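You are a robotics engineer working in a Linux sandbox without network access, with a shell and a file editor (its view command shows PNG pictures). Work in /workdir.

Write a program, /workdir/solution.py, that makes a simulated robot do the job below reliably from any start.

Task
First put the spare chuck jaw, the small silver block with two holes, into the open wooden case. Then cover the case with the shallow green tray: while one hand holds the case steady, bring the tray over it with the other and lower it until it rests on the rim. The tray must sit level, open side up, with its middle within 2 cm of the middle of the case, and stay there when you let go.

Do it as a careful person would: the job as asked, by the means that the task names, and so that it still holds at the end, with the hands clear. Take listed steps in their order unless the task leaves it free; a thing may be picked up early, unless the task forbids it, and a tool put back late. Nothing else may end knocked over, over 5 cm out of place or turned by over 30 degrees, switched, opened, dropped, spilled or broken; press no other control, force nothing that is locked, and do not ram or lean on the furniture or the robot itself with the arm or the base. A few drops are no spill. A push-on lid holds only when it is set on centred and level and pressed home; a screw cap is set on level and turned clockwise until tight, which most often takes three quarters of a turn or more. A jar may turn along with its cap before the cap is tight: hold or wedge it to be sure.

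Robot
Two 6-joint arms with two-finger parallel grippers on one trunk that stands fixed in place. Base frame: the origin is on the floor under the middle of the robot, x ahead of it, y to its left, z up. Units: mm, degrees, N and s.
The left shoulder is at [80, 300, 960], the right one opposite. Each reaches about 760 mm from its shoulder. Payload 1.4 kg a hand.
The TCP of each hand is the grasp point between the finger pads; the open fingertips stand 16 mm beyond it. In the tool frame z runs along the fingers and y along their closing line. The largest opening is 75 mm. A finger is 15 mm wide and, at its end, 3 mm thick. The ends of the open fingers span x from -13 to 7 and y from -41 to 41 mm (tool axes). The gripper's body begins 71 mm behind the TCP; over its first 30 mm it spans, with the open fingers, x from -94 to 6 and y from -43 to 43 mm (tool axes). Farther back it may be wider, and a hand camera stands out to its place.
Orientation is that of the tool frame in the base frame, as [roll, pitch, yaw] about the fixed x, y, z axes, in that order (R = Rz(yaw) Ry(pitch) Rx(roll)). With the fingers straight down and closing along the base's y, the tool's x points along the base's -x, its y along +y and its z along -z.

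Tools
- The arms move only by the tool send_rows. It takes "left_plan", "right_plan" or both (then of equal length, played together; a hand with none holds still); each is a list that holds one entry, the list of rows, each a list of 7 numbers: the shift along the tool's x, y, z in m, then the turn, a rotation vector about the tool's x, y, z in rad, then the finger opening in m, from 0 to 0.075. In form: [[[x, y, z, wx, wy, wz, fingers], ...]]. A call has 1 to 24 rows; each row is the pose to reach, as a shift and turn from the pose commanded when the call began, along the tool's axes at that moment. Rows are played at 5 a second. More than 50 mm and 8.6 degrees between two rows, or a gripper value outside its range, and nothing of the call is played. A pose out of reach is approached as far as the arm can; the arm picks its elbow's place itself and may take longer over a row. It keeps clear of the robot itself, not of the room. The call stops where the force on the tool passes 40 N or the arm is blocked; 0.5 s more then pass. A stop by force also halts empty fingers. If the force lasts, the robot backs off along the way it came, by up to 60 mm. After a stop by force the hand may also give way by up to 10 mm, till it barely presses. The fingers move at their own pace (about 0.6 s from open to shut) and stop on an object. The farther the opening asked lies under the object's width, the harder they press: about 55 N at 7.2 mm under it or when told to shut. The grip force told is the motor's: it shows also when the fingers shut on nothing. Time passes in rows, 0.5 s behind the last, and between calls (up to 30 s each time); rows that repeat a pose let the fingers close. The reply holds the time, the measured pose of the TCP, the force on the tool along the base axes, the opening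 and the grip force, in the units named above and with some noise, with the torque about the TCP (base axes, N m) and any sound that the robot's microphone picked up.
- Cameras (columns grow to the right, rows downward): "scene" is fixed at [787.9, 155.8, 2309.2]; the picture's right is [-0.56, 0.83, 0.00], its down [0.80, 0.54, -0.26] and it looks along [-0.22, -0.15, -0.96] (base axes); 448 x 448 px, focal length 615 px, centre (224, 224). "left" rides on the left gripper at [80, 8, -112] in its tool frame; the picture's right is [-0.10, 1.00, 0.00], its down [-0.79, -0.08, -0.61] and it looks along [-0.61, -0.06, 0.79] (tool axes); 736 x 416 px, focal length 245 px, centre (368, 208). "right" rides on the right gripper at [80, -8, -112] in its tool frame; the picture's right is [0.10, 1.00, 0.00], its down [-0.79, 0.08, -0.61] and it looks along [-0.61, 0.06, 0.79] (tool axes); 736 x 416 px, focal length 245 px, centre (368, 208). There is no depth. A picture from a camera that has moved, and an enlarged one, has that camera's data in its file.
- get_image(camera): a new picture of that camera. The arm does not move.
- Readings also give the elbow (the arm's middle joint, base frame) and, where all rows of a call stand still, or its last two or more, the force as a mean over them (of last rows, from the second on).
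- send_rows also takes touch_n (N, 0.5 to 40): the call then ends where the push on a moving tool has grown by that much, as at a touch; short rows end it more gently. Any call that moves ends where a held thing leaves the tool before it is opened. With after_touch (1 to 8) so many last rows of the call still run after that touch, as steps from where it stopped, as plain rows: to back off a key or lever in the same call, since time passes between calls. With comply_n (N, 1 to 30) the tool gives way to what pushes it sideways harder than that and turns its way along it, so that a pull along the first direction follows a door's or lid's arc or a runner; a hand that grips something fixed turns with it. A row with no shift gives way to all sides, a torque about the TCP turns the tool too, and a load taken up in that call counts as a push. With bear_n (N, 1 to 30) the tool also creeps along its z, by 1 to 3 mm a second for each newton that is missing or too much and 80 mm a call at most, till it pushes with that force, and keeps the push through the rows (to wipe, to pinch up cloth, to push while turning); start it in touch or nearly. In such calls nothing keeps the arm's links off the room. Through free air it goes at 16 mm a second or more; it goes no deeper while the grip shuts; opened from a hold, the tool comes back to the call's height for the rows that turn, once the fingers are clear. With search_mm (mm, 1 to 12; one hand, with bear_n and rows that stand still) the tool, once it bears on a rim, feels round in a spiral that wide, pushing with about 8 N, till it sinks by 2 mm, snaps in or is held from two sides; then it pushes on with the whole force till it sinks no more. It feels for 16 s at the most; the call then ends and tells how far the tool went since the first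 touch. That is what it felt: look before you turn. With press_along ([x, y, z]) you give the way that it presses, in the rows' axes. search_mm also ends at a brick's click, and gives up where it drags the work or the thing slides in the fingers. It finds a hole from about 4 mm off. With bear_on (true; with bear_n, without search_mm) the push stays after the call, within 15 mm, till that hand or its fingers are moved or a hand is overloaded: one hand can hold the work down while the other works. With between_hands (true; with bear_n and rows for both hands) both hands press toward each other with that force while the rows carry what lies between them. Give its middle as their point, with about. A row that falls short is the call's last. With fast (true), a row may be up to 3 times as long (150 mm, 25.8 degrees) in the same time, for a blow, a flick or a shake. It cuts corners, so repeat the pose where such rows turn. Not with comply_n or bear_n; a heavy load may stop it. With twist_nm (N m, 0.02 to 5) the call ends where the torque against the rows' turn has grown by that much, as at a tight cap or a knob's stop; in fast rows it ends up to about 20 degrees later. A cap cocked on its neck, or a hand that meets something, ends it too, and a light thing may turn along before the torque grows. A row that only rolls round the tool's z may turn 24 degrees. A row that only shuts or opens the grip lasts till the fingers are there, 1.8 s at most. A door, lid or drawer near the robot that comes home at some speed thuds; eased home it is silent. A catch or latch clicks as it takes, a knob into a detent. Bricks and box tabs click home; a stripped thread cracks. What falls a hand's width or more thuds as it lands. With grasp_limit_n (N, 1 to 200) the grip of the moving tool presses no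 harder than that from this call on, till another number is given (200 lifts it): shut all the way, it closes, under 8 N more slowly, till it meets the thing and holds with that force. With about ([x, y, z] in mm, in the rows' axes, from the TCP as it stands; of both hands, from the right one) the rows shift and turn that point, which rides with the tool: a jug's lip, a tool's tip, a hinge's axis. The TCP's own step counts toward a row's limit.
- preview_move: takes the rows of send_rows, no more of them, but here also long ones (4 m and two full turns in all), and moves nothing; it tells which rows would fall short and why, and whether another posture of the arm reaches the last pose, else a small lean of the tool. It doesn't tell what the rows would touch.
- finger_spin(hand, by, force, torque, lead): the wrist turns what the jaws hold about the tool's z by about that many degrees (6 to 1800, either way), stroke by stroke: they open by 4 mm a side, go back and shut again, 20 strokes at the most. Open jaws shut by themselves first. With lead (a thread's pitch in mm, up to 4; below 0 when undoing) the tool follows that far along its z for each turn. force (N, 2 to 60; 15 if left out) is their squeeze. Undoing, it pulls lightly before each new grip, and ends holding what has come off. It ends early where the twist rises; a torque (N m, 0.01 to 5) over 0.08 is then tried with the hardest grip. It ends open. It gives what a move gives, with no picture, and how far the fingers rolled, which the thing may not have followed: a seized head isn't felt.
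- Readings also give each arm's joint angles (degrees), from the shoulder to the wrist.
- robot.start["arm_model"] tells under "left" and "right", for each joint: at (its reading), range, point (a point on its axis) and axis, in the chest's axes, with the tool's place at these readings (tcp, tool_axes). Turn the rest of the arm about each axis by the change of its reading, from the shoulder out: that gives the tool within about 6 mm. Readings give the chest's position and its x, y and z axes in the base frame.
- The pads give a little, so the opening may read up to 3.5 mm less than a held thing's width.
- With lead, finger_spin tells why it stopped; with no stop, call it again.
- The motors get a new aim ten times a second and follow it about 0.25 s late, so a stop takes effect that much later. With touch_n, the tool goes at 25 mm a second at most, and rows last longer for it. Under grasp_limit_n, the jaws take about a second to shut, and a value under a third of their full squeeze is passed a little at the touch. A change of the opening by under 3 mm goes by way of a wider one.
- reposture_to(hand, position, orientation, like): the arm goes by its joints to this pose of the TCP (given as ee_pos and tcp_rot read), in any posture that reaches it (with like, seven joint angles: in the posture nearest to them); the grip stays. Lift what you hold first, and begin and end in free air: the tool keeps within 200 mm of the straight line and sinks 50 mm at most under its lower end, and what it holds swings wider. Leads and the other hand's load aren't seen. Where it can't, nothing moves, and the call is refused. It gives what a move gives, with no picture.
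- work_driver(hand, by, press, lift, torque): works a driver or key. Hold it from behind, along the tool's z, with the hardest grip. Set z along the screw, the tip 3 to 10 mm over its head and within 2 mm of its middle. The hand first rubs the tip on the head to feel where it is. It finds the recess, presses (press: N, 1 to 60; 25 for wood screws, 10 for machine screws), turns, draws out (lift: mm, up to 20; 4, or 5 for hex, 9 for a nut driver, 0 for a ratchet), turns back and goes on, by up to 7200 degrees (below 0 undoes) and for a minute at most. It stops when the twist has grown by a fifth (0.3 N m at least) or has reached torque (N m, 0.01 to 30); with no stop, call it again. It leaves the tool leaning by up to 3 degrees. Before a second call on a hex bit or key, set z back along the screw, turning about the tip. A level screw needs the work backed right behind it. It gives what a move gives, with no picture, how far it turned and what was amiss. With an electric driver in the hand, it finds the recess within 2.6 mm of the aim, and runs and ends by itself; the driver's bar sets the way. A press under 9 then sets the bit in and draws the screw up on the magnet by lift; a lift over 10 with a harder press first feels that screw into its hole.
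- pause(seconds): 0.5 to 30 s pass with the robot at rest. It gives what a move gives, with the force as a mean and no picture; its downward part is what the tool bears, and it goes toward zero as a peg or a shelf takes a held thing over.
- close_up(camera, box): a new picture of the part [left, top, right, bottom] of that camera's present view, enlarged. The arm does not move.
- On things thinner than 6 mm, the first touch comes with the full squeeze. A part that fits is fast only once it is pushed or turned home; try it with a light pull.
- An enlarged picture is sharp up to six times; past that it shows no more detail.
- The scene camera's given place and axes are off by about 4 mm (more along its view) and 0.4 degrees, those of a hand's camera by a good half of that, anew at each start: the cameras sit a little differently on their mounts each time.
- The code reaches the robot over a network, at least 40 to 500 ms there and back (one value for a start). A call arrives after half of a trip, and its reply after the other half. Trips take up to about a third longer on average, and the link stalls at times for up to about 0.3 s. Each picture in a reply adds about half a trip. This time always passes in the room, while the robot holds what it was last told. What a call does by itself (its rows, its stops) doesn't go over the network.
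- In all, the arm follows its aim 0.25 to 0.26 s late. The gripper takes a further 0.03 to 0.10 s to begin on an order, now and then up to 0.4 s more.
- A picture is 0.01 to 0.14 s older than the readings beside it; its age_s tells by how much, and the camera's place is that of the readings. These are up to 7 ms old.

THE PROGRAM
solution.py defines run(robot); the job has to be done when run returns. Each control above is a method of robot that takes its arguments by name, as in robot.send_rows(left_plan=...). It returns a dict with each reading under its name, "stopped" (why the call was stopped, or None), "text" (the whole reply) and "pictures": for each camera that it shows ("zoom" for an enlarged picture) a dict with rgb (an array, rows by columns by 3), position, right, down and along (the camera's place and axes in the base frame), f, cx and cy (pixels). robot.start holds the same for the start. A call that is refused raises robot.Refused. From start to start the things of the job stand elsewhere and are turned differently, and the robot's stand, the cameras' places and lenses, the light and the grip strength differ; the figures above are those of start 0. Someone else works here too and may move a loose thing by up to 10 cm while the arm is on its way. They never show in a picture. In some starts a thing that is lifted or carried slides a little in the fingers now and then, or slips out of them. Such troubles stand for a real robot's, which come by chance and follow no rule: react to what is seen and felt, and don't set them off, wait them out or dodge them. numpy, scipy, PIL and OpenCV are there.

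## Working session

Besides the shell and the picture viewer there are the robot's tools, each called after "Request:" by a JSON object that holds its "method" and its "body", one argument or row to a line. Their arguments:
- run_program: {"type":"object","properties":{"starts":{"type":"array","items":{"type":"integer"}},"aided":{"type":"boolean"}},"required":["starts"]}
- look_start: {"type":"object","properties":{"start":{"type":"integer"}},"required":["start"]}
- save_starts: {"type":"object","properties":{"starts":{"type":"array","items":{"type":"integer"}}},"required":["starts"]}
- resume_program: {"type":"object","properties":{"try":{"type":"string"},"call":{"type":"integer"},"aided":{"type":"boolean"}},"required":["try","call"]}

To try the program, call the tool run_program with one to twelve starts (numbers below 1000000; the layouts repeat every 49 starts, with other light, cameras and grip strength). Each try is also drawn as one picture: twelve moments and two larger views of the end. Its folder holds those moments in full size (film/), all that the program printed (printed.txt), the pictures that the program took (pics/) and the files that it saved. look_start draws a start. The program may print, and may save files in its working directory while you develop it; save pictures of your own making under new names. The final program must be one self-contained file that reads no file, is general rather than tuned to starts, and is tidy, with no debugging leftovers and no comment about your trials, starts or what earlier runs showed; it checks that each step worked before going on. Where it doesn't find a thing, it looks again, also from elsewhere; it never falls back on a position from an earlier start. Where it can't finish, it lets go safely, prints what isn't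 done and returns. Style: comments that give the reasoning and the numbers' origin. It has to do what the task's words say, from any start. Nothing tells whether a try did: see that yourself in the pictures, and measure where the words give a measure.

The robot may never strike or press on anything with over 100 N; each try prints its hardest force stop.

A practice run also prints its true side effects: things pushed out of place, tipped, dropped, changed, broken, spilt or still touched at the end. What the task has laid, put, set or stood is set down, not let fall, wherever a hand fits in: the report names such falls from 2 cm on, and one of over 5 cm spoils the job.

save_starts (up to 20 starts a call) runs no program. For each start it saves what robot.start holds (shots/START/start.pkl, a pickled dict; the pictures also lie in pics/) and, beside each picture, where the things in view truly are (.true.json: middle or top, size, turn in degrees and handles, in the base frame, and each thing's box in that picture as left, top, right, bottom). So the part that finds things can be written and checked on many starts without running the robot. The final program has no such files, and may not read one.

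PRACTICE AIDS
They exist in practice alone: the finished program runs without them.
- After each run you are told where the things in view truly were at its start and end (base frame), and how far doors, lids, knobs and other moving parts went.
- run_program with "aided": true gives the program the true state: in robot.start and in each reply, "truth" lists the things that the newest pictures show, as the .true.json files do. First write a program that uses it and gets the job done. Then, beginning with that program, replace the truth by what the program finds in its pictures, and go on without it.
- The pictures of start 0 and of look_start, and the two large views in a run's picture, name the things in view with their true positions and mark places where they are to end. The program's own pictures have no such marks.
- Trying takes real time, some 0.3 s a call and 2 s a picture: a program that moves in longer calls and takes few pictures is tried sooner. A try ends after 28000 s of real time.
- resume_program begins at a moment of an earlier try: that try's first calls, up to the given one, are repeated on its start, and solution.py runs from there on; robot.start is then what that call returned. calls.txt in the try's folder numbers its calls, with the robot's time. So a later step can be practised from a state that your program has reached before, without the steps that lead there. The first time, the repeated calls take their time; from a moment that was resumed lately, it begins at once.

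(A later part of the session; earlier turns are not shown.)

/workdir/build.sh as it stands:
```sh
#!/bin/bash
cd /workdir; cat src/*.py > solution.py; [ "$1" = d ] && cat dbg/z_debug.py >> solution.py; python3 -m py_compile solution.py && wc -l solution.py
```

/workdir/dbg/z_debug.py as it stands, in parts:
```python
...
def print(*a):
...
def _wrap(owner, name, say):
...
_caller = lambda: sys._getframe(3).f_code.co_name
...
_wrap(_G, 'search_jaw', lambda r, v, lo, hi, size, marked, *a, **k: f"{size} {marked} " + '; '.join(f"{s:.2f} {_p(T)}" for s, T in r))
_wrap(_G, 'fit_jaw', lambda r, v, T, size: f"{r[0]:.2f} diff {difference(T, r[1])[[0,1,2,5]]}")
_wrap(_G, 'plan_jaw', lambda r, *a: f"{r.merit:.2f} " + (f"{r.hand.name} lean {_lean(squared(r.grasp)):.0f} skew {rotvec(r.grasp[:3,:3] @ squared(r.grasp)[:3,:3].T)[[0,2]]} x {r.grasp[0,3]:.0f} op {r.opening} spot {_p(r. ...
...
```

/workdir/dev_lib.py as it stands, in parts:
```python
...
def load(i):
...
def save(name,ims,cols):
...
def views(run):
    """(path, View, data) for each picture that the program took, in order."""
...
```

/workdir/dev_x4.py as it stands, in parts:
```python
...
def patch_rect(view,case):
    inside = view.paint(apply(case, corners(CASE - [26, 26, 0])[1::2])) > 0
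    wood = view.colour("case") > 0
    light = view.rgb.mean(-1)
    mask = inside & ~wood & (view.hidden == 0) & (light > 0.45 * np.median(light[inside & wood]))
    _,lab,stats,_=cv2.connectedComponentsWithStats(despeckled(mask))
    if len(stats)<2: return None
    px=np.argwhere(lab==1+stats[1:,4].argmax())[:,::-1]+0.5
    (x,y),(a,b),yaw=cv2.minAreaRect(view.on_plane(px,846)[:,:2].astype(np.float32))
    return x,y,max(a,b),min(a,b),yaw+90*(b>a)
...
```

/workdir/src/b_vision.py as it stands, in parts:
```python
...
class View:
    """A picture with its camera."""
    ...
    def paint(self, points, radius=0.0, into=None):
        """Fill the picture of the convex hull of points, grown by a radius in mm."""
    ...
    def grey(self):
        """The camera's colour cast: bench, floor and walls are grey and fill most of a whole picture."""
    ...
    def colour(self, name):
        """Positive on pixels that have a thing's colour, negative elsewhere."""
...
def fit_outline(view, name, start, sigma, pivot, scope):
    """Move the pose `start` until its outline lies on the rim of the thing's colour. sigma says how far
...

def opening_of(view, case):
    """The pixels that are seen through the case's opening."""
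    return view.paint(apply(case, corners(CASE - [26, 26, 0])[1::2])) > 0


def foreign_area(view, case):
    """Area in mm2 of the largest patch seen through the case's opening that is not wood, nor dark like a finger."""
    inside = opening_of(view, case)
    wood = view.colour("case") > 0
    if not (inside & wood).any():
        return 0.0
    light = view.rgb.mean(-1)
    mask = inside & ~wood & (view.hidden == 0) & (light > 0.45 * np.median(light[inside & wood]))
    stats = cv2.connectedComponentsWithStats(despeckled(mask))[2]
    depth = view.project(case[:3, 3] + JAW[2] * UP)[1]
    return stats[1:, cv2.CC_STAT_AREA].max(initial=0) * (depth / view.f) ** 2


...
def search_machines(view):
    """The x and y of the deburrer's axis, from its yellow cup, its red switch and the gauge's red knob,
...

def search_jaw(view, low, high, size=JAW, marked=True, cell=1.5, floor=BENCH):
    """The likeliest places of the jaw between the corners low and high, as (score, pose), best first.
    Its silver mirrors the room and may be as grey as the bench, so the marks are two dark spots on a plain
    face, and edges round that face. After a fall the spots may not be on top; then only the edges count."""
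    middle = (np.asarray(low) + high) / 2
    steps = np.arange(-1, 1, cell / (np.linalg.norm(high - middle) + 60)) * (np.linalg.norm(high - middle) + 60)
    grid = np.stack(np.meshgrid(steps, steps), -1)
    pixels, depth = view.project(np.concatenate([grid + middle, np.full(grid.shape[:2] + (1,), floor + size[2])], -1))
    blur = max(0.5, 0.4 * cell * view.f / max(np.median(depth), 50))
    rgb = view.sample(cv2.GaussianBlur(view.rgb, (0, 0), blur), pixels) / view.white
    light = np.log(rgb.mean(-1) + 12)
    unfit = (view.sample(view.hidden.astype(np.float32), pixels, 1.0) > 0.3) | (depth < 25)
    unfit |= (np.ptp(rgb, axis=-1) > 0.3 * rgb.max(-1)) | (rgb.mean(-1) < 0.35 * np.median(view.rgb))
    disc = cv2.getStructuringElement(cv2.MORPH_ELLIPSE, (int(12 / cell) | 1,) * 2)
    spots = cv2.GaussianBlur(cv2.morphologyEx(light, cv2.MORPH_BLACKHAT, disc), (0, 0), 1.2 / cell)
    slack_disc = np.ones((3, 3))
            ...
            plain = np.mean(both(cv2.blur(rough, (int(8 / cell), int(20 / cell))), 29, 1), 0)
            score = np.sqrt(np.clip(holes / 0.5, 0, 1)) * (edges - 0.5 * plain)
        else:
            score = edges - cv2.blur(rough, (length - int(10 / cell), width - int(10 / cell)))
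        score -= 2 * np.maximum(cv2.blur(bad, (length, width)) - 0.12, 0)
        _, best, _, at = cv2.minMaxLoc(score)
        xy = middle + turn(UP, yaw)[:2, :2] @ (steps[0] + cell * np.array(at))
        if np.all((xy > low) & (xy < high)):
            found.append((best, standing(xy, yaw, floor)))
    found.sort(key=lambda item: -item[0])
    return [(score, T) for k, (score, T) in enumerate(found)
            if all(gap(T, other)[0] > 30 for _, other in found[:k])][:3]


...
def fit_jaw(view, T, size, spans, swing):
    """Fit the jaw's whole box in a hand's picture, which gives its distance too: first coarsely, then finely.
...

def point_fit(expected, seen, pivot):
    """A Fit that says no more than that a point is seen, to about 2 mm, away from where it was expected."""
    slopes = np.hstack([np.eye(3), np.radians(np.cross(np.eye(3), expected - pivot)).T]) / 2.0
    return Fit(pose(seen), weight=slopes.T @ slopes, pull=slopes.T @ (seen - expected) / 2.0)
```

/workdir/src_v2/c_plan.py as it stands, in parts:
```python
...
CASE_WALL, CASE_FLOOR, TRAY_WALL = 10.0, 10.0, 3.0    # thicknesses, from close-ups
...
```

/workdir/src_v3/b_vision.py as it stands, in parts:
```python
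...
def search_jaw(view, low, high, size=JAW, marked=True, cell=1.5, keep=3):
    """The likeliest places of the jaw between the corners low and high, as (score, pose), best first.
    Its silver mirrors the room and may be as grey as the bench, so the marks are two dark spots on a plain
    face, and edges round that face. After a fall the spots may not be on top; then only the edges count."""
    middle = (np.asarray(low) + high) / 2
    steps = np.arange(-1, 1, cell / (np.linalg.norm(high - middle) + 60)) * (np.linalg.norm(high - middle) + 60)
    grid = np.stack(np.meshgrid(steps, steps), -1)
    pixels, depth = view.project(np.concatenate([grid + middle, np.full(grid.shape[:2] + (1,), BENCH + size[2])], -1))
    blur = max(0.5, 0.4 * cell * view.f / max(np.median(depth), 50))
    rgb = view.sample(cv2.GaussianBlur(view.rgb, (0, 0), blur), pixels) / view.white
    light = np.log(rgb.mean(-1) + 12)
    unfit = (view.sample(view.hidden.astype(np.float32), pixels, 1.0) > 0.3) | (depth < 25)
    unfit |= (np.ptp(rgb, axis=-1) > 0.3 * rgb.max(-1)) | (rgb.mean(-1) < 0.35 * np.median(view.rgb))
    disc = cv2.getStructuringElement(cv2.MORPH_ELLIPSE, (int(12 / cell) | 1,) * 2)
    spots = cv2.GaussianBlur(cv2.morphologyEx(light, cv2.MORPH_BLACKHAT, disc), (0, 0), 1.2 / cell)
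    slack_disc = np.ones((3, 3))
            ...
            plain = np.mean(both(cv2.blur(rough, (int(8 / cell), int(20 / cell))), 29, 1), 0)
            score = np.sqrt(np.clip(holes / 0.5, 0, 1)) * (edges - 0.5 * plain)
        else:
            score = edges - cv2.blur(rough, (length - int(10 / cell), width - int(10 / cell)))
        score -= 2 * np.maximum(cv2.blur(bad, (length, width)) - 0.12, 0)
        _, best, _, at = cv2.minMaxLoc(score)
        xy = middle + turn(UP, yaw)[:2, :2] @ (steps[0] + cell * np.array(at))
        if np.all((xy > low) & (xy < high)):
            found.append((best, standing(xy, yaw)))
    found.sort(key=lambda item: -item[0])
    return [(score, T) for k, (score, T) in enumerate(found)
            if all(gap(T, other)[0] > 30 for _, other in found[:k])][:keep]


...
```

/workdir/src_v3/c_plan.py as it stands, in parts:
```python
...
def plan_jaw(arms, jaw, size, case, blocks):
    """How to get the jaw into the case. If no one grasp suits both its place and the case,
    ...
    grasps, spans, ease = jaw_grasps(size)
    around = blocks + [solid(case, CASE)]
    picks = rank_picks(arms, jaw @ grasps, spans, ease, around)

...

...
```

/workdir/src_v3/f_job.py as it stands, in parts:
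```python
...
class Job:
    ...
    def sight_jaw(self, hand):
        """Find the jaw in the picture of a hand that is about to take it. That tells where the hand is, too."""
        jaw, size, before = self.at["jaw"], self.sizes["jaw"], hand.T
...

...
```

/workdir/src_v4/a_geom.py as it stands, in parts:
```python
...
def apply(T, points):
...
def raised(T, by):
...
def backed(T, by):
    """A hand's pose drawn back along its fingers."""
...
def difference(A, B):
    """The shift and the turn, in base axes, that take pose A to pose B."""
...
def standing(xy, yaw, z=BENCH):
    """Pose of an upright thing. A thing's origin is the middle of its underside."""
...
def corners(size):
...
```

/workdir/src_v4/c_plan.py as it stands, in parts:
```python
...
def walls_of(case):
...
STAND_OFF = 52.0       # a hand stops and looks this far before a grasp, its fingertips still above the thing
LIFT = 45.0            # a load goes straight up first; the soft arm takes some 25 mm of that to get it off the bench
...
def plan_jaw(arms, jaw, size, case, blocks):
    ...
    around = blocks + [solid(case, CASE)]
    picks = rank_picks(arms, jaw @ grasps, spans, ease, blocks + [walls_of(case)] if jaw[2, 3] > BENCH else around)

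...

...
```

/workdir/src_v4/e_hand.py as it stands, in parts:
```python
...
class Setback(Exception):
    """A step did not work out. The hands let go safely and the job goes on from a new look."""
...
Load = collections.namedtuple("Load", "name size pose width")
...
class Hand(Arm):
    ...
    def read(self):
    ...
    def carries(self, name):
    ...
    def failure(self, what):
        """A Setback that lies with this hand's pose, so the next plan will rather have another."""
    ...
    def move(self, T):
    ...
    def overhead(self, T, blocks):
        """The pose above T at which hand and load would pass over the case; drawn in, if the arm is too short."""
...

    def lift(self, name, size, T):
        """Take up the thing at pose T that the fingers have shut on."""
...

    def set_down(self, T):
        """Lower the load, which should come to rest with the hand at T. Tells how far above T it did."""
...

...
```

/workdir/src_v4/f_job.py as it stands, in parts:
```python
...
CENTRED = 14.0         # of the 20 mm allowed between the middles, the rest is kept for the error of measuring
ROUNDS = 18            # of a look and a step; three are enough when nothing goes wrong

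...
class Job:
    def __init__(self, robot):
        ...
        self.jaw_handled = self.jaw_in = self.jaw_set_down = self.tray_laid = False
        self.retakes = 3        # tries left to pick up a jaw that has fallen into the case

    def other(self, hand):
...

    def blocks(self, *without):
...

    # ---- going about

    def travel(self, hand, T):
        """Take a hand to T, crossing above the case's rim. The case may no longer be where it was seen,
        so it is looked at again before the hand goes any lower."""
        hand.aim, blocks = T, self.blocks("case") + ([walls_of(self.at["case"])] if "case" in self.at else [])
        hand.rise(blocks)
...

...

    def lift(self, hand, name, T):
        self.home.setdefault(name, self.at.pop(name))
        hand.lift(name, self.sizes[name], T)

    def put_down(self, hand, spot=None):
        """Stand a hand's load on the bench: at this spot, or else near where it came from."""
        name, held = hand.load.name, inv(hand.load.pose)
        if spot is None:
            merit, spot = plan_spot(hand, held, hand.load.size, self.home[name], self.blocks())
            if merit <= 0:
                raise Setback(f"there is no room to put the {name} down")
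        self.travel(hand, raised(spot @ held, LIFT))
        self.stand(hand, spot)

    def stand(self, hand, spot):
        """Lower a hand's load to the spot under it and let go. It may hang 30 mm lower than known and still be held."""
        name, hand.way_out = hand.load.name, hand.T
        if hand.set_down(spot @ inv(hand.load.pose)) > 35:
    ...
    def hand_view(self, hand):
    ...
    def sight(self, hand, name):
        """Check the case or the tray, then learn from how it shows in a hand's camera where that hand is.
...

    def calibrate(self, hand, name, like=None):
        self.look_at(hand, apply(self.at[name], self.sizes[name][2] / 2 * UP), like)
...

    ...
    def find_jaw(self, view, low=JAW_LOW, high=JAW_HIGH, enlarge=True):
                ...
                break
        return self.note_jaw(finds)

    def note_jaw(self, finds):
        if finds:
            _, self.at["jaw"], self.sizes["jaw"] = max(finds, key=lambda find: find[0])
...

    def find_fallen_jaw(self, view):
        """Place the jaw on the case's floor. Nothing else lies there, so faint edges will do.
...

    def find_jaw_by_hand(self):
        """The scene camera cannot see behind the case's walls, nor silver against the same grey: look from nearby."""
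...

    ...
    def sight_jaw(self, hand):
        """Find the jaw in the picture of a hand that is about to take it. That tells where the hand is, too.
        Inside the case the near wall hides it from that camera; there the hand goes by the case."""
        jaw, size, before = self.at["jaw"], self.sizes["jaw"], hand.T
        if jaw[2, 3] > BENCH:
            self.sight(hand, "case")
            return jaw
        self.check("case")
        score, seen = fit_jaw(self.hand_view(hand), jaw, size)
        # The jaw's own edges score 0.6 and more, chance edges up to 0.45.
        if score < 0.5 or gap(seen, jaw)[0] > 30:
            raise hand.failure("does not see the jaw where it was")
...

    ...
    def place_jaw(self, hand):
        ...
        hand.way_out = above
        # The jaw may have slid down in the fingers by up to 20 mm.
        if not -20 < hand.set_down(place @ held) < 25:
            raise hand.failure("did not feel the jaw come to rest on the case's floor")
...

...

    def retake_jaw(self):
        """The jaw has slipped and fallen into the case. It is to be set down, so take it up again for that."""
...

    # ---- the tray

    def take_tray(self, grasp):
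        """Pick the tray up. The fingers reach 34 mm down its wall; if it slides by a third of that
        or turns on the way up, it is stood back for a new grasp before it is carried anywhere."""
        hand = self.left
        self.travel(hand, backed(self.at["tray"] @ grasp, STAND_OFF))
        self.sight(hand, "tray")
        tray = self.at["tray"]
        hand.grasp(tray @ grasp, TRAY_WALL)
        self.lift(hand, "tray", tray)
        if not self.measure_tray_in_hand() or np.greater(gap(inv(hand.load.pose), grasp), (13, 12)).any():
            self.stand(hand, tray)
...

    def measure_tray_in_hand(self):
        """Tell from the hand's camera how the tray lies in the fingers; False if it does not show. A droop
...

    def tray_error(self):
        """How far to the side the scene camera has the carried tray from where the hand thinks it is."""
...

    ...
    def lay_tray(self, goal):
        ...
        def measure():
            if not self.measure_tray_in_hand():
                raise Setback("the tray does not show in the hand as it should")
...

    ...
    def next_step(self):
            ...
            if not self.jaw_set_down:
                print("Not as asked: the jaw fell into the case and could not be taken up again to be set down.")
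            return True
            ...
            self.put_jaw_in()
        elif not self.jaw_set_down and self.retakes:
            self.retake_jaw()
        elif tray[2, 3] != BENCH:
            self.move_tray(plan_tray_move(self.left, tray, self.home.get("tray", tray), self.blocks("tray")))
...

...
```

```bash
cd /workdir && python3 - <<'E'
def sub(p,a,b,n=1):
    s=open(p).read(); assert s.count(a)>=1,(p,a); assert n==0 or s.count(a)==n,(p,a,s.count(a)); open(p,'w').write(s.replace(a,b))
def cut(p,a,b,new=''):
    s=open(p).read(); i=s.index(a); j=s.index(b,i); open(p,'w').write(s[:i]+new+s[j:])
V,P,H,J='src/b_vision.py','src/c_plan.py','src/e_hand.py','src/f_job.py'
sub(V,'cell=1.5, floor=BENCH):','cell=1.5):'); sub(V,'floor + size[2]','BENCH + size[2]'); sub(V,'standing(xy, yaw, floor)','standing(xy, yaw)')
cut(V,'def opening_of','def foreign_area')
sub(V,'inside = opening_of(view, case)','inside = view.paint(apply(case, corners(CASE - [26, 26, 0])[1::2])) > 0')
sub(V,'def point_fit(','''def fit_held_jaw(view, T, size, hand):
    """How far the jaw has slid down from its pose T in a hand at the pose `hand`: score and mm.
    It lies in front of the fingers, whose edges would fit too, so it is only sought where it can slide to."""
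    view.hidden[:] = 0
    fits = [fit_jaw(view, raised(T, -slide), size, (2, 6, 6), 8 * hand[:3, 1]) for slide in range(0, 37, 6)]
    score, seen = max(fits, key=lambda fit: fit[0])
    return score, ((inv(seen) - inv(T)) @ hand)[2, 3]


def point_fit(''')
sub(P,'ease, blocks + [walls_of(case)] if jaw[2, 3] > BENCH else around)','ease, around)')
cut(H,'    def lift(self, name, size, T):','    def set_down','''    def take_up(self, name, size, T):
        """From now on the thing at pose T, which the fingers have shut on, goes with the hand."""
        self.load, self.way_out = Load(name, size, inv(self.T) @ T, self.width), None

''')
sub(J,"        self.retakes = 3        # tries left to pick up a jaw that has fallen into the case\n","")
cut(J,'    def find_fallen_jaw','    def find_jaw_by_hand')
cut(J,'    def retake_jaw','    # ---- the tray')
sub(J,'''        elif not self.jaw_set_down and self.retakes:
            self.retake_jaw()
''','')
sub(J,'the jaw fell into the case and could not be taken up again to be set down.','the jaw slipped and fell into the case instead of being set down.')
sub(J,'''        return self.note_jaw(finds)

    def note_jaw(self, finds):
''','')
sub(J,'''That tells where the hand is, too.
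        Inside the case the near wall hides it from that camera; there the hand goes by the case."""''','That tells where the hand is, too."""')
sub(J,'''        if jaw[2, 3] > BENCH:
            self.sight(hand, "case")
            return jaw
''','')
sub(J,'fit_jaw(self.hand_view(hand), jaw, size)','fit_jaw(self.hand_view(hand), jaw, size, (26, 26, 24), 8 * UP)')
sub(J,'''        # The jaw's own edges score 0.6 and more, chance edges up to 0.45.
        if score < 0.5 or''','''        if score < CLEAR_EDGES or''')
sub(J,'ROUNDS = 18 ','''CLEAR_EDGES = 0.5      # the jaw's own edges score 0.6 and more, chance edges up to 0.45
SLID = 11.0            # a third of the way that the fingers reach down the jaw or the tray's wall
ROUNDS = 18 ''')
sub(J,'''    # ---- going about
''','''    def hollow_blocks(self):
        """The same with the case as the walls that it is: a hand may be inside it."""
        return self.blocks("case") + ([walls_of(self.at["case"])] if "case" in self.at else [])

    # ---- going about
''')
sub(J,'''hand.aim, blocks = T, self.blocks("case") + ([walls_of(self.at["case"])] if "case" in self.at else [])''','hand.aim, blocks = T, self.hollow_blocks()')
cut(J,'    def lift(self, hand, name, T):','    def put_down','''    def lift(self, hand, name, T):
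        """Take the thing at pose T off the bench, then up to where it passes over the case. If it slides
        or turns in the fingers on either stretch, it is stood back for a new grasp before it can fall out."""
        self.home.setdefault(name, self.at.pop(name))
        hand.take_up(name, self.sizes[name], T)
        grasp, low = inv(hand.load.pose), raised(hand.T, LIFT)
        for top in (low, hand.overhead(low, self.hollow_blocks())):
            hand.move(top)
            shows = self.measure_load(hand)
            change = difference(grasp, inv(hand.load.pose))
            if not shows or change[2] > SLID or np.linalg.norm(change[3:]) > 12:
                if top is not low:
                    hand.move(low)
                self.stand(hand, T)
                raise Setback(f"the {name} has slid in the fingers") if shows else hand.failure("does not see its load")

''')
cut(J,'    def take_tray(self, grasp):','    def tray_error','''    def take_tray(self, grasp):
        hand = self.left
        self.travel(hand, backed(self.at["tray"] @ grasp, STAND_OFF))
        self.sight(hand, "tray")
        hand.grasp(self.at["tray"] @ grasp, TRAY_WALL)
        self.lift(hand, "tray", self.at["tray"])

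''')
sub(J,'''    def calibrate(self, hand''','''    def measure_load(self, hand):
        """Tell from a hand's camera how its load lies in the fingers; False if it does not show."""
        T, view = hand.carried, self.hand_view(hand)
        if hand.carries("tray"):
            # A droop and a slide look much alike from there, but it droops by a few degrees only and may slide far.
            fit = fit_outline(view, "tray", T, [8, 8, 20] + [2.5] * 3, hand.T[:3, 3], 80)
            shows, T = fit.share > 0.6, fit.T
        else:
            score, slide = fit_held_jaw(view, T, hand.load.size, hand.T)
            shows, T = score > CLEAR_EDGES, raised(T, -slide)
        if shows:
            hand.load = hand.load._replace(pose=inv(hand.T) @ T)
        return shows

    def calibrate(self, hand''')
sub(J,'if not self.measure_tray_in_hand():','if not self.measure_load(hand):')
sub(J,'            self.measure_tray_in_hand()','            self.measure_load(self.left)')
sub(J,'''        # The jaw may have slid down in the fingers by up to 20 mm.
        if not -20 < hand.set_down(place @ held) < 25:''','''        self.measure_load(hand)
        # The jaw may yet slide down in the fingers, by up to 20 mm.
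        if not -20 < hand.set_down(place @ inv(hand.load.pose)) < 25:''')
sub('dbg/z_debug.py',"_wrap(_G, 'fit_jaw', lambda r, v, T, size: f","_wrap(_G, 'fit_held_jaw', lambda r, *a: f'{r[0]:.2f} slide {r[1]:.1f}')\n_wrap(_G, 'fit_jaw', lambda r, v, T, *a: _caller() == 'sight_jaw' and f")
E
./build.sh d; python3 -m pyflakes solution.py 2>&1 | head; grep -h "fit_outline tray" runs/017*/log.txt | awk '{print}' | cut -c1-120 | head -50
```

```text
1880 solution.py
python3.13: No module named pyflakes
  fit_outline tray share 1.00 seen 624 diff [-3.4 -1.  -6.4  0.5  1.  -0.7] tilt 1.1
  fit_outline tray share 1.00 seen 528 diff [-0.5  0.4  0.  -0.1  0.1 -0.5] tilt 0.1
  fit_outline tray share 1.00 seen 276 diff [  0.6  -3.  -34.2  -0.1  -1.    1.2] tilt 0.2
  fit_outline tray share 1.00 seen 592 diff [-0.6 -0.8 -0.6  0.1  0.2 -0. ] tilt 0.2
  fit_outline tray share 1.00 seen 532 diff [ 0.2 -0.4  0.   0.1  0.  -0.2] tilt 0.1
  fit_outline tray share 1.00 seen 316 diff [ -0.7  -1.6 -18.4  -0.9  -0.3  -0.2] tilt 0.8
  fit_outline tray share 1.00 seen 584 diff [-0.4  0.3 -0.3 -0.1  0.1 -0.2] tilt 0.2
  fit_outline tray share 1.00 seen 532 diff [ 0.2 -0.5  0.1  0.2  0.  -0.2] tilt 0.2
  fit_outline tray share 1.00 seen 276 diff [ 0.9 -1.  -1.  -0.4 -0.3 -0.3] tilt 0.7
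  fit_outline tray share 1.00 seen 288 diff [ -0.6   0.5 -11.2  -0.1  -0.9  -0. ] tilt 1.8
  fit_outline tray share 1.00 seen 280 diff [-1.2  0.8 -0.4  0.1  0.9  0.3] tilt 1.2
  fit_outline tray share 0.85 seen 572 diff [-0.7  3.7 -0.8  0.4 -0.3 -0. ] tilt 0.5
  fit_outline tray share 0.90 seen 480 diff [ 0.2  0.9 -1.  -0.   0.8 -0.8] tilt 0.8
  fit_outline tray share 0.96 seen 264 diff [-3.5  1.7 -0.2  0.3  0.5 -0.3] tilt 4.2
  fit_outline tray share 1.00 seen 308 diff [  0.6  -3.4 -13.7  -1.   -2.   -0.6] tilt 5.0
  fit_outline tray share 1.00 seen 308 diff [-0.7  0.2 -4.5  0.7  1.  -0.1] tilt 0.6
  fit_outline tray share 0.98 seen 572 diff [ 4.  -3.5 -0.2  0.1  0.4  0. ] tilt 0.4
  fit_outline tray share 0.91 seen 472 diff [-0.9 -1.2 -3.5 -0.3  0.9 -1. ] tilt 1.0
  fit_outline tray share 1.00 seen 224 diff [-3.3 -0.5 -0.7  0.  -0.  -0.4] tilt 3.1
  fit_outline tray share 0.98 seen 216 diff [-0.   0.6  0.  -0.  -0.2 -0.1] tilt 2.5
  fit_outline tray share 1.00 seen 204 diff [-0.1 -0.3  0.4  0.   0.6  0.1] tilt 0.9
  fit_outline tray share 1.00 seen 644 diff [-2.6  0.8 -2.5  0.   0.4 -0.1] tilt 0.4
  fit_outline tray share 1.00 seen 512 diff [ 1.3 -1.6  0.2 -0.3 -0.3 -0.2] tilt 0.4
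  fit_outline tray share 1.00 seen 224 diff [ 2.2 -1.3 -1.3 -0.2  0.1 -0.8] tilt 3.1
  fit_outline tray share 1.00 seen 212 diff [-0.9  1.3 -0.6 -0.   0.  -0.2] tilt 2.7
  fit_outline tray share 1.00 seen 188 diff [ 0.3  0.6 -5.8  0.3 -0.1  0.3] tilt 0.2
  fit_outline tray share 1.00 seen 680 diff [-1.9  7.8 -1.5  0.1  0.4  0. ] tilt 0.4
  fit_outline tray share 1.00 seen 516 diff [-4.6  2.1 -0.2  0.4  0.4  0.2] tilt 0.5
  fit_outline tray share 1.00 seen 224 diff [ 0.1 -1.8 -1.6 -0.5  0.1 -1.1] tilt 3.7
  fit_outline tray share 1.00 seen 220 diff [-1.1 -1.  -0.9  0.1  0.  -0.4] tilt 3.6
  fit_outline tray share 1.00 seen 196 diff [0.1 0.5 1.1 0.3 0.7 0.2] tilt 0.4
  fit_outline tray share 0.92 seen 576 diff [ 3.8  7.1  1.4  1.2 -1.2  0.2] tilt 1.7
  fit_outline tray share 0.95 seen 484 diff [-0.3 -0.4 -2.7  0.3  0.8 -1. ] tilt 0.8
  fit_outline tray share 1.00 seen 220 diff [-0.1 -2.3 -1.2 -0.1  0.  -1.6] tilt 4.1
  fit_outline tray share 1.00 seen 224 diff [-1.9 -1.6 -0.9  0.1 -0.  -0.5] tilt 3.2
  fit_outline tray share 1.00 seen 208 diff [-0.2  0.6  0.8  0.7  1.1  0.1] tilt 0.7
  fit_outline tray share 0.97 seen 748 diff [ 2.6 10.3  1.2  0.6  0.5  0.1] tilt 0.8
  fit_outline tray share 0.93 seen 716 diff [-0.8  0.5  0.9 -0.1  0.3  0. ] tilt 0.3
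  fit_outline tray share 0.98 seen 536 diff [-0.8  2.   0.1  0.1  0.1 -0.5] tilt 0.1
  fit_outline tray share 1.00 seen 260 diff [ 0.8  1.   0.8  0.4 -0.   0.5] tilt 4.0
  fit_outline tray share 1.00 seen 248 diff [ 2.7  1.4 -7.4 -0.6 -2.3 -0.4] tilt 5.2
  fit_outline tray share 1.00 seen 240 diff [-1.3  0.6  0.8  0.4  1.  -0.2] tilt 0.4
  fit_outline tray share 1.00 seen 652 diff [-3.1  6.4 -2.2  1.3  0.1  0.4] tilt 1.3
  fit_outline tray share 0.96 seen 456 diff [-0.5  0.6 -0.7  0.5  0.1 -0.2] tilt 0.6
  fit_outline tray share 1.00 seen 232 diff [ 1.2 -1.8 -0.2 -0.5  0.  -1.1] tilt 2.8
  fit_outline tray share 1.00 seen 204 diff [ -1.1   1.8 -14.5   0.9  -0.1   0.1] tilt 2.9
  fit_outline tray share 1.00 seen 188 diff [ 0.1  0.9 -4.8  0.5 -0.2  0.3] tilt 0.8
```

Request:
{"method": "run_program", "body": {
  "starts": [36,40,41,42,43,45,46,48],
  "aided": true
}}

```text
start 36: the program ran to its end; ended at 186 s after 117 calls; force stops 0; side effects: none; picture: runs/022_start36/film.png
truly, at the start (base frame, mm): soft chuck jaw middle [428.0, 11.0, 820.0], turned 13.0 degrees; small wooden case middle [540.0, 152.0, 849.0], turned -180.0 degrees; finished parts tray middle [537.0, 531.0, 822.0], turned -90.0 degrees; deburrer switch middle [648.0, -190.0, 842.0], turned to -40.0 degrees (shut -40.0, open 40.0); gauge slide middle [688.0, 105.0, 845.0], slid to 0.0 (shut 0.0, open 56.0); deburring cone middle [740.0, -190.0, 918.0], turned to 0.0 degrees (shut 0.0, open 360.0); parts scale tare button middle [664.0, 555.0, 819.0], slid to -0.0 (shut 0.0, open 2.0); sponge middle [830.0, 192.0, 816.0]
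truly, at the end (base frame, mm): soft chuck jaw middle [546.0, 147.0, 830.0], turned 0.0 degrees; small wooden case middle [540.0, 152.0, 849.0], turned -180.0 degrees; finished parts tray middle [546.0, 150.0, 920.0], turned 150.0 degrees; deburrer switch middle [648.0, -190.0, 842.0], turned to -40.0 degrees (shut -40.0, open 40.0)
truly, parts that move: deburrer switch turns from -40 (shut) to 40 (open) degrees: -40 at the start, -40 to -40 on the way, -40 at the end; gauge slide slides from 0 (shut) to 56 (open) mm: 0 at the start, 0 to 0 on the way, 0 at the end; deburring cone turns from 0 (shut) to 360 (open) degrees: 0 at the start, 0 to 0 on the way, 0 at the end; parts scale tare button slides from 0 (shut) to 2 (open) mm: -0 at the start, -0 to -0 on the way, -0 at the end; press ram slides from 0 (shut) to 40 (open) mm: -0 at the start, -0 to -0 on the way, -0 at the end; press lever turns from 0 (shut) to 70 (open) degrees: -0 at the start, -0 to -0 on the way, -0 at the end
Done: the jaw is in the case and the tray rests on the rim, 5 mm from the middle.

start 40: the program ran to its end; ended at 242 s after 139 calls; force stops 0; side effects: none; picture: runs/022_start40/film.png
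truly, at the start (base frame, mm): soft chuck jaw middle [542.0, -291.0, 820.0], turned 146.0 degrees; small wooden case middle [481.0, -76.0, 849.0], turned 76.0 degrees; finished parts tray middle [451.0, 347.0, 822.0], turned -90.0 degrees; gauge slide middle [638.0, 105.0, 845.0], slid to 0.0 (shut 0.0, open 56.0); parts scale tare button middle [614.0, 555.0, 819.0], slid to -0.0 (shut 0.0, open 2.0); chip brush middle [795.0, 380.0, 808.0], turned -92.0 degrees; parts scale middle [700.0, 610.0, 809.0], turned -90.0 degrees
truly, at the end (base frame, mm): small wooden case middle [482.0, -76.0, 849.0], turned 77.0 degrees; finished parts tray middle [482.0, -77.0, 920.0], turned -150.0 degrees; feed dial middle [202.0, -703.0, 1065.0], turned to 60.0 degrees (shut -60.0, open 60.0); home key middle [255.0, -709.0, 1073.0], slid to -0.0 (shut 0.0, open 3.0); chip conveyor key middle [278.0, -709.0, 1073.0], slid to -0.0 (shut 0.0, open 3.0); lamp key middle [301.0, -709.0, 1073.0], slid to -0.0 (shut 0.0, open 3.0); mode switch middle [147.0, -704.0, 1065.0], turned to 40.0 degrees (shut -40.0, open 40.0); panel key on its tie wire middle [260.0, -718.0, 1119.0], turned to 0.0 degrees (shut 0.0, open 6.0); spindle jog key middle [222.0, -727.0, 1166.0], slid to -0.0 (shut 0.0, open 3.0); counter zero key middle [254.0, -727.0, 1166.0], slid to -0.0 (shut 0.0, open 3.0); reset key middle [190.0, -727.0, 1166.0], slid to -0.0 (shut 0.0, open 3.0); cycle stop key middle [156.0, -727.0, 1166.0], slid to -0.0 (shut 0.0, open 3.0)
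truly, parts that move: gauge slide slides from 0 (shut) to 56 (open) mm: 0 at the start, 0 to 0 on the way, 0 at the end; parts scale tare button slides from 0 (shut) to 2 (open) mm: -0 at the start, -0 to -0 on the way, -0 at the end; deburrer switch turns from -40 (shut) to 40 (open) degrees: -40 at the start, -40 to -40 on the way, -40 at the end; deburring cone turns from 0 (shut) to 360 (open) degrees: 0 at the start, 0 to 0 on the way, 0 at the end; feed dial turns from -60 (shut) to 60 (open) degrees: 60 at the start, 60 to 60 on the way, 60 at the end; home key slides from 0 (shut) to 3 (open) mm: -0 at the start, -0 to -0 on the way, -0 at the end; chip conveyor key slides from 0 (shut) to 3 (open) mm: -0 at the start, -0 to -0 on the way, -0 at the end; lamp key slides from 0 (shut) to 3 (open) mm: -0 at the start, -0 to -0 on the way, -0 at the end
Setback: the jaw has slid in the fingers.
Done: the jaw is in the case and the tray rests on the rim, 1 mm from the middle.

start 41: the program ran to its end; ended at 160 s after 112 calls; force stops 0; side effects: none; picture: runs/022_start41/film.png
truly, at the start (base frame, mm): soft chuck jaw middle [568.0, -70.0, 820.0], turned 9.0 degrees; small wooden case middle [453.0, 124.0, 849.0], turned 2.0 degrees; finished parts tray middle [448.0, 526.0, 822.0], turned -90.0 degrees; deburrer switch middle [648.0, -190.0, 842.0], turned to -40.0 degrees (shut -40.0, open 40.0); gauge slide middle [688.0, 105.0, 845.0], slid to 0.0 (shut 0.0, open 56.0); deburring cone middle [740.0, -190.0, 918.0], turned to 0.0 degrees (shut 0.0, open 360.0); parts scale tare button middle [664.0, 555.0, 819.0], slid to -0.0 (shut 0.0, open 2.0)
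truly, at the end (base frame, mm): soft chuck jaw middle [447.0, 122.0, 830.0], turned 2.0 degrees; small wooden case middle [454.0, 124.0, 849.0], turned 2.0 degrees; finished parts tray middle [457.0, 127.0, 920.0], turned 126.0 degrees; feed dial middle [252.0, -703.0, 1065.0], turned to 60.0 degrees (shut -60.0, open 60.0); home key middle [305.0, -709.0, 1073.0], slid to -0.0 (shut 0.0, open 3.0); chip conveyor key middle [328.0, -709.0, 1073.0], slid to -0.0 (shut 0.0, open 3.0); lamp key middle [351.0, -709.0, 1073.0], slid to -0.0 (shut 0.0, open 3.0); coolant key middle [373.0, -709.0, 1073.0], slid to -0.0 (shut 0.0, open 3.0); deburrer switch middle [648.0, -190.0, 842.0], turned to -40.0 degrees (shut -40.0, open 40.0); door key middle [396.0, -709.0, 1073.0], slid to -0.0 (shut 0.0, open 3.0); chuck key middle [419.0, -709.0, 1073.0], slid to -0.0 (shut 0.0, open 3.0); panel key on its tie wire middle [310.0, -718.0, 1119.0], turned to 0.0 degrees (shut 0.0, open 6.0); drives on key middle [458.0, -711.0, 1065.0], slid to -0.0 (shut 0.0, open 3.0); counter zero key middle [304.0, -727.0, 1166.0], slid to -0.0 (shut 0.0, open 3.0); spindle jog key middle [272.0, -727.0, 1166.0], slid to -0.0 (shut 0.0, open 3.0)
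truly, parts that move: deburrer switch turns from -40 (shut) to 40 (open) degrees: -40 at the start, -40 to -40 on the way, -40 at the end; gauge slide slides from 0 (shut) to 56 (open) mm: 0 at the start, 0 to 0 on the way, 0 at the end; deburring cone turns from 0 (shut) to 360 (open) degrees: 0 at the start, 0 to 0 on the way, 0 at the end; parts scale tare button slides from 0 (shut) to 2 (open) mm: -0 at the start, -0 to -0 on the way, -0 at the end; press ram slides from 0 (shut) to 40 (open) mm: -0 at the start, -0 to -0 on the way, -0 at the end; feed dial turns from -60 (shut) to 60 (open) degrees: 60 at the start, 60 to 60 on the way, 60 at the end; home key slides from 0 (shut) to 3 (open) mm: -0 at the start, -0 to -0 on the way, -0 at the end; chip conveyor key slides from 0 (shut) to 3 (open) mm: -0 at the start, -0 to -0 on the way, -0 at the end
Done: the jaw is in the case and the tray rests on the rim, 3 mm from the middle.

start 42: the program ran to its end; ended at 240 s after 147 calls; force stops 0; side effects: none; picture: runs/022_start42/film.png
truly, at the start (base frame, mm): soft chuck jaw middle [563.0, -48.0, 820.0], turned -133.0 degrees; small wooden case middle [357.0, 175.0, 849.0], turned -172.0 degrees; finished parts tray middle [392.0, 479.0, 822.0], turned -90.0 degrees; deburrer switch middle [548.0, -190.0, 842.0], turned to -40.0 degrees (shut -40.0, open 40.0); deburring cone middle [640.0, -190.0, 918.0], turned to 0.0 degrees (shut 0.0, open 360.0); gauge slide middle [588.0, 105.0, 845.0], slid to 0.0 (shut 0.0, open 56.0); parts scale tare button middle [564.0, 555.0, 819.0], slid to -0.0 (shut 0.0, open 2.0); chip brush middle [745.0, 380.0, 808.0], turned -92.0 degrees; sponge middle [730.0, 160.0, 816.0];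 parts scale middle [650.0, 610.0, 809.0], turned -90.0 degrees
truly, at the end (base frame, mm): soft chuck jaw middle [348.0, 163.0, 830.0], turned -81.0 degrees; small wooden case middle [360.0, 176.0, 849.0], turned -172.0 degrees; finished parts tray middle [361.0, 174.0, 920.0], turned 132.0 degrees; deburrer switch middle [548.0, -190.0, 842.0], turned to -40.0 degrees (shut -40.0, open 40.0); deburring cone middle [640.0, -190.0, 918.0], turned to 0.0 degrees (shut 0.0, open 360.0); parts scale tare button middle [564.0, 555.0, 819.0], slid to -0.0 (shut 0.0, open 2.0)
truly, parts that move: deburrer switch turns from -40 (shut) to 40 (open) degrees: -40 at the start, -40 to -40 on the way, -40 at the end; deburring cone turns from 0 (shut) to 360 (open) degrees: 0 at the start, 0 to 0 on the way, 0 at the end; gauge slide slides from 0 (shut) to 56 (open) mm: 0 at the start, 0 to 0 on the way, 0 at the end; parts scale tare button slides from 0 (shut) to 2 (open) mm: -0 at the start, -0 to -0 on the way, -0 at the end; press ram slides from 0 (shut) to 40 (open) mm: -0 at the start, -0 to -0 on the way, -0 at the end
Setback: the tray has been moved.
Done: the jaw is in the case and the tray rests on the rim, 3 mm from the middle.

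start 43: the program ran to its end; ended at 157 s after 111 calls; force stops 0; side effects: none; picture: runs/022_start43/film.png
truly, at the start (base frame, mm): soft chuck jaw middle [489.0, -232.0, 820.0], turned -154.0 degrees; small wooden case middle [524.0, 50.0, 849.0], turned -160.0 degrees; finished parts tray middle [455.0, 373.0, 822.0], turned -90.0 degrees; deburrer switch middle [648.0, -190.0, 842.0], turned to -40.0 degrees (shut -40.0, open 40.0); gauge slide middle [688.0, 105.0, 845.0], slid to 0.0 (shut 0.0, open 56.0); deburring cone middle [740.0, -190.0, 918.0], turned to 0.0 degrees (shut 0.0, open 360.0); parts scale tare button middle [664.0, 555.0, 819.0], slid to -0.0 (shut 0.0, open 2.0)
truly, at the end (base frame, mm): soft chuck jaw middle [517.0, 32.0, 830.0], turned -160.0 degrees; small wooden case middle [524.0, 50.0, 849.0], turned -160.0 degrees; finished parts tray middle [528.0, 45.0, 920.0], turned 154.0 degrees; deburrer switch middle [648.0, -190.0, 842.0], turned to -40.0 degrees (shut -40.0, open 40.0)
truly, parts that move: deburrer switch turns from -40 (shut) to 40 (open) degrees: -40 at the start, -40 to -40 on the way, -40 at the end; gauge slide slides from 0 (shut) to 56 (open) mm: 0 at the start, 0 to 0 on the way, 0 at the end; deburring cone turns from 0 (shut) to 360 (open) degrees: 0 at the start, 0 to 0 on the way, 0 at the end; parts scale tare button slides from 0 (shut) to 2 (open) mm: -0 at the start, -0 to -0 on the way, -0 at the end
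Done: the jaw is in the case and the tray rests on the rim, 6 mm from the middle.

start 45: the program ran to its end; ended at 228 s after 133 calls; force stops 0; side effects: none; picture: runs/022_start45/film.png
truly, at the start (base frame, mm): soft chuck jaw middle [536.0, -142.0, 820.0], turned 112.0 degrees; small wooden case middle [445.0, 78.0, 849.0], turned -89.0 degrees; finished parts tray middle [422.0, 513.0, 822.0], turned -90.0 degrees; deburrer switch middle [598.0, -190.0, 842.0], turned to -40.0 degrees (shut -40.0, open 40.0); gauge slide middle [638.0, 105.0, 845.0], slid to 0.0 (shut 0.0, open 56.0); deburring cone middle [690.0, -190.0, 918.0], turned to 0.0 degrees (shut 0.0, open 360.0); parts scale tare button middle [614.0, 555.0, 819.0], slid to -0.0 (shut 0.0, open 2.0); sponge middle [780.0, 173.0, 816.0]; chip brush middle [795.0, 380.0, 808.0], turned -92.0 degrees; parts scale middle [700.0, 610.0, 809.0], turned -90.0 degrees
truly, at the end (base frame, mm): small wooden case middle [445.0, 78.0, 849.0], turned -88.0 degrees; finished parts tray middle [450.0, 77.0, 920.0], turned 146.0 degrees; lamp key middle [301.0, -709.0, 1073.0], slid to -0.0 (shut 0.0, open 3.0); coolant key middle [323.0, -709.0, 1073.0], slid to -0.0 (shut 0.0, open 3.0); door key middle [346.0, -709.0, 1073.0], slid to -0.0 (shut 0.0, open 3.0); chuck key middle [369.0, -709.0, 1073.0], slid to -0.0 (shut 0.0, open 3.0); drives on key middle [408.0, -711.0, 1065.0], slid to -0.0 (shut 0.0, open 3.0); way oil key middle [424.0, -730.0, 1176.0], slid to -0.0 (shut 0.0, open 3.0); deburrer switch middle [598.0, -190.0, 842.0], turned to -40.0 degrees (shut -40.0, open 40.0)
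truly, parts that move: deburrer switch turns from -40 (shut) to 40 (open) degrees: -40 at the start, -40 to -40 on the way, -40 at the end; gauge slide slides from 0 (shut) to 56 (open) mm: 0 at the start, 0 to 0 on the way, 0 at the end; deburring cone turns from 0 (shut) to 360 (open) degrees: 0 at the start, 0 to 0 on the way, 0 at the end; parts scale tare button slides from 0 (shut) to 2 (open) mm: -0 at the start, -0 to -0 on the way, -0 at the end; coolant key slides from 0 (shut) to 3 (open) mm: -0 at the start, -0 to -0 on the way, -0 at the end; door key slides from 0 (shut) to 3 (open) mm: -0 at the start, -0 to -0 on the way, -0 at the end; feed dial turns from -60 (shut) to 60 (open) degrees: 60 at the start, 60 to 60 on the way, 60 at the end; chuck key slides from 0 (shut) to 3 (open) mm: -0 at the start, -0 to -0 on the way, -0 at the end
Setback: the right hand did not feel the jaw come to rest on the case's floor.
Done: the jaw is in the case and the tray rests on the rim, 3 mm from the middle.

start 46: the program ran to its end; ended at 154 s after 111 calls; force stops 0; side effects: none; picture: runs/022_start46/film.png
truly, at the start (base frame, mm): soft chuck jaw middle [474.0, -278.0, 820.0], turned 172.0 degrees; small wooden case middle [497.0, -21.0, 849.0], turned 12.0 degrees; finished parts tray middle [491.0, 399.0, 822.0], turned -90.0 degrees; deburrer switch middle [598.0, -140.0, 842.0], turned to -40.0 degrees (shut -40.0, open 40.0); gauge slide middle [638.0, 155.0, 845.0], slid to 0.0 (shut 0.0, open 56.0); deburring cone middle [690.0, -140.0, 918.0], turned to 0.0 degrees (shut 0.0, open 360.0); parts scale tare button middle [614.0, 605.0, 819.0], slid to -0.0 (shut 0.0, open 2.0); chip brush middle [795.0, 430.0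, 808.0], turned -92.0 degrees
truly, at the end (base frame, mm): soft chuck jaw middle [483.0, -39.0, 830.0], turned -168.0 degrees; small wooden case middle [497.0, -21.0, 849.0], turned 12.0 degrees; finished parts tray middle [499.0, -22.0, 920.0], turned 150.0 degrees; lamp key middle [301.0, -659.0, 1073.0], slid to -0.0 (shut 0.0, open 3.0); chip conveyor key middle [278.0, -659.0, 1073.0], slid to -0.0 (shut 0.0, open 3.0); coolant key middle [323.0, -659.0, 1073.0], slid to -0.0 (shut 0.0, open 3.0); door key middle [346.0, -659.0, 1073.0], slid to -0.0 (shut 0.0, open 3.0); chuck key middle [369.0, -659.0, 1073.0], slid to -0.0 (shut 0.0, open 3.0); drives on key middle [408.0, -661.0, 1065.0], slid to -0.0 (shut 0.0, open 3.0); way oil key middle [424.0, -680.0, 1176.0], slid to -0.0 (shut 0.0, open 3.0); deburrer switch middle [598.0, -140.0, 842.0], turned to -40.0 degrees (shut -40.0, open 40.0)
truly, parts that move: deburrer switch turns from -40 (shut) to 40 (open) degrees: -40 at the start, -40 to -40 on the way, -40 at the end; gauge slide slides from 0 (shut) to 56 (open) mm: 0 at the start, 0 to 0 on the way, 0 at the end; deburring cone turns from 0 (shut) to 360 (open) degrees: 0 at the start, 0 to 0 on the way, 0 at the end; parts scale tare button slides from 0 (shut) to 2 (open) mm: -0 at the start, -0 to -0 on the way, -0 at the end; door key slides from 0 (shut) to 3 (open) mm: -0 at the start, -0 to -0 on the way, -0 at the end; chuck key slides from 0 (shut) to 3 (open) mm: -0 at the start, -0 to -0 on the way, -0 at the end; drives on key slides from 0 (shut) to 3 (open) mm: -0 at the start, -0 to -0 on the way, -0 at the end; way oil key slides from 0 (shut) to 3 (open) mm: -0 at the start, -0 to -0 on the way, -0 at the end
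Done: the jaw is in the case and the tray rests on the rim, 2 mm from the middle.

start 48: the program ran to its end; ended at 15 s after 22 calls; force stops 0; side effects: none; picture: runs/022_start48/film.png
truly, at the start (base frame, mm): soft chuck jaw middle [462.0, -203.0, 820.0], turned -47.0 degrees; small wooden case middle [450.0, -36.0, 849.0], turned 9.0 degrees; finished parts tray middle [523.0, 298.0, 822.0], turned -90.0 degrees; deburrer switch middle [648.0, -240.0, 842.0], turned to -40.0 degrees (shut -40.0, open 40.0); parts scale tare button middle [664.0, 505.0, 819.0], slid to -0.0 (shut 0.0, open 2.0); gauge slide middle [688.0, 55.0, 845.0], slid to 0.0 (shut 0.0, open 56.0); parts scale middle [750.0, 560.0, 809.0], turned -90.0 degrees
truly, at the end (base frame, mm): soft chuck jaw middle [462.0, -203.0, 820.0], turned -47.0 degrees; small wooden case middle [450.0, -36.0, 849.0], turned 9.0 degrees; finished parts tray middle [523.0, 298.0, 822.0], turned -90.0 degrees; mode switch middle [197.0, -754.0, 1065.0], turned to 40.0 degrees (shut -40.0, open 40.0); panel key on its tie wire middle [310.0, -768.0, 1119.0], turned to 0.0 degrees (shut 0.0, open 6.0); reset key middle [240.0, -777.0, 1166.0], slid to -0.0 (shut 0.0, open 3.0); cycle stop key middle [206.0, -777.0, 1166.0], slid to -0.0 (shut 0.0, open 3.0); spindle jog key middle [272.0, -777.0, 1166.0], slid to -0.0 (shut 0.0, open 3.0); cycle start key middle [172.0, -777.0, 1166.0], slid to -0.0 (shut 0.0, open 3.0); counter zero key middle [304.0, -777.0, 1166.0], slid to -0.0 (shut 0.0, open 3.0)
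truly, parts that move: deburrer switch turns from -40 (shut) to 40 (open) degrees: -40 at the start, -40 to -40 on the way, -40 at the end; parts scale tare button slides from 0 (shut) to 2 (open) mm: -0 at the start, -0 to -0 on the way, -0 at the end; gauge slide slides from 0 (shut) to 56 (open) mm: 0 at the start, 0 to 0 on the way, 0 at the end; mode switch turns from -40 (shut) to 40 (open) degrees: 40 at the start, 40 to 40 on the way, 40 at the end; panel key on its tie wire turns from 0 (shut) to 6 (open) degrees: 0 at the start, 0 to 0 on the way, 0 at the end; reset key slides from 0 (shut) to 3 (open) mm: -0 at the start, -0 to -0 on the way, -0 at the end; cycle stop key slides from 0 (shut) to 3 (open) mm: -0 at the start, -0 to -0 on the way, -0 at the end; spindle jog key slides from 0 (shut) to 3 (open) mm: -0 at the start, -0 to -0 on the way, -0 at the end
Setback: the deburrer was not found.
Setback: the deburrer was not found.
Setback: the deburrer was not found.
Setback: the deburrer was not found.
Setback: the deburrer was not found.
Setback: the deburrer was not found.
Setback: the deburrer was not found.
Setback: the deburrer was not found.
Setback: the deburrer was not found.
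Setback: the deburrer was not found.
Setback: the deburrer was not found.
Setback: the deburrer was not found.
Setback: the deburrer was not found.
Setback: the deburrer was not found.
Setback: the deburrer was not found.
Setback: the deburrer was not found.
Setback: the deburrer was not found.
Setback: the deburrer was not found.
Not done: the jaw is not in the case, and the case is not covered.
```

```bash
cd /workdir && cat > dev_x8.py <<'E'
from dev_lib import *
vs=views('runs/022_start48'); p,v,d=vs[0]
s,T=load(48); v0=View(s['pictures']['scene']); v0.white=v0.grey()
print(search_machines(v),search_machines(v0),v.white,v0.white)
ims=[]
for w in (v,v0):
    ims+= [cv2.resize(w.rgb,None,fx=1.5,fy=1.5), cv2.resize(np.dstack([(w.colour('red')>0)*255.,(w.colour('yellow')>0)*255.,w.hidden*100.]),None,fx=1.5,fy=1.5)]
save('x1',ims,2)
E
python3 dev_x8.py; grep -h "fit_held_jaw" runs/022*/log.txt | tr '\n' ';'; echo; grep -n -B22 -A3 "did not feel" runs/022_start45/log.txt | cut -c1-170
```

```text
None None [0.9 1.1 1. ] [0.9 1.1 1. ]
  fit_held_jaw 0.73 slide 0.5;  fit_held_jaw 0.69 slide 2.5;  fit_held_jaw 0.73 slide -2.5;  fit_held_jaw 0.76 slide 21.8;  fit_held_jaw 0.74 slide 3.5;  fit_held_jaw 0.83 slide -2.4;  fit_held_jaw 0.86 slide 6.9;  fit_held_jaw 0.69 slide -4.5;  fit_held_jaw 0.71 slide -1.3;  fit_held_jaw 0.73 slide 2.1;  fit_held_jaw 0.70 slide 1.7;  fit_held_jaw 0.74 slide -1.7;  fit_held_jaw 0.87 slide 1.3;  fit_held_jaw 0.65 slide -0.7;  fit_held_jaw 0.70 slide 1.2;  fit_held_jaw 0.72 slide 2.4;  fit_held_jaw 0.82 slide -4.7;  fit_held_jaw 0.83 slide 1.2;  fit_held_jaw 0.69 slide 1.8;  fit_held_jaw 0.84 slide -2.6;  fit_held_jaw 0.73 slide 0.1;  fit_held_jaw 0.82 slide 0.8;  fit_held_jaw 0.70 slide 4.4;
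51-  fit_held_jaw 0.83 slide 1.2
52-  plan_jaw_place 0.69 [435.  78. 810.] 2
53-    t56.3 r n30  at [ 426.   72. 1017.] err [ 8.  5. -3.  1. -1. -1.] F [-6. -8. -7.] w 31.8  
54-    t58.1 r n5  at [438.  82. 957.] err [-2. -4. -6. -1.  1.  0.] F [-6. -8. -6.] w 31.8  
55-  cross right slack 14
56-  prepare v11  truth [428.0, 84.0, 947.0] yaw 3.0 tilt 2 | est [438.  82. 954.] yaw 1 tilt 1.1
57-  fit_from_afar check case share 1.00 seen 476 diff [-0.7  1.4 -0.1]
58-  overlap check case 0.94
59-  prepare v12 right truth [428.0, 84.0, 947.0] yaw 3.0 tilt 2 | est [438.  82. 954.] yaw 1 tilt 1.1
60-  fit_outline case share 1.00 seen 416 diff [ 6.3 -2.9  7.7 -0.1 -0.9 -0.6] tilt 0.9
61-  overlap sight case 0.96
62-  learn right [ 2.7  1.8 -2.8  2.3  0.5 -1.2]
63-  prepare v13 right truth [428.0, 84.0, 947.0] yaw 3.0 tilt 2 | est [435.  84. 947.] yaw 2 tilt 1.2
64-  fit_held_jaw 0.69 slide 1.8
65-    t61.5 r n4 T at [437.  84. 938.] err [-2. -1.  0.  0. -0.  0.] F [-6. -9. -5.] w 31.8  
66-    t63.1 r n4 T at [436.  84. 923.] err [-1. -1.  4.  0. -0.  0.] F [ 2.  1. -1.] w 31.8  
67-    t64.7 r n4 T at [435.  81. 902.] err [ 0.  1.  9.  1. -1.  0.] F [ 4.  5. -1.] w 31.8  
68-    t66.3 r n4 T at [436.  82. 890.] err [-0. -0. -0. -0.  0.  0.] F [ 5.  8. -1.] w 31.8  
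69-    t68.0 r n4 T at [435.  81. 885.] err [ 0. -0. -7. -0.  0.  0.] F [-3. -4. -4.] w 31.8  
70-    t69.6 r n4 T at [437.  84. 881.] err [-2. -2. -8. -1.  1.  0.] F [ 1.  2. -1.] w 31.8  
71-    t70.8 r n2  at [435.  81. 883.] err [ 2.  3. 11.  1. -1.  0.] F [-6. -9. -4.] w 31.8  
72-  set_down 45.7
73:Setback: the right hand did not feel the jaw come to rest on the case's floor.
74-    t72.4 r n4 T at [436.  81. 895.] err [-0. -1. -0.  0. -0. -0.] F [-3. -4. -4.] w 31.8  
75-    t74.0 r n4 T at [435.  79. 901.] err [ 0.  1.  5.  1. -0. -0.] F [-1. -1. -3.] w 31.8  
76-    t75.6 r n4 T at [435.  80. 909.] err [ 1. -0.  3.  0. -0. -0.] F [ 2.  1. -4.] w 31.8  
```

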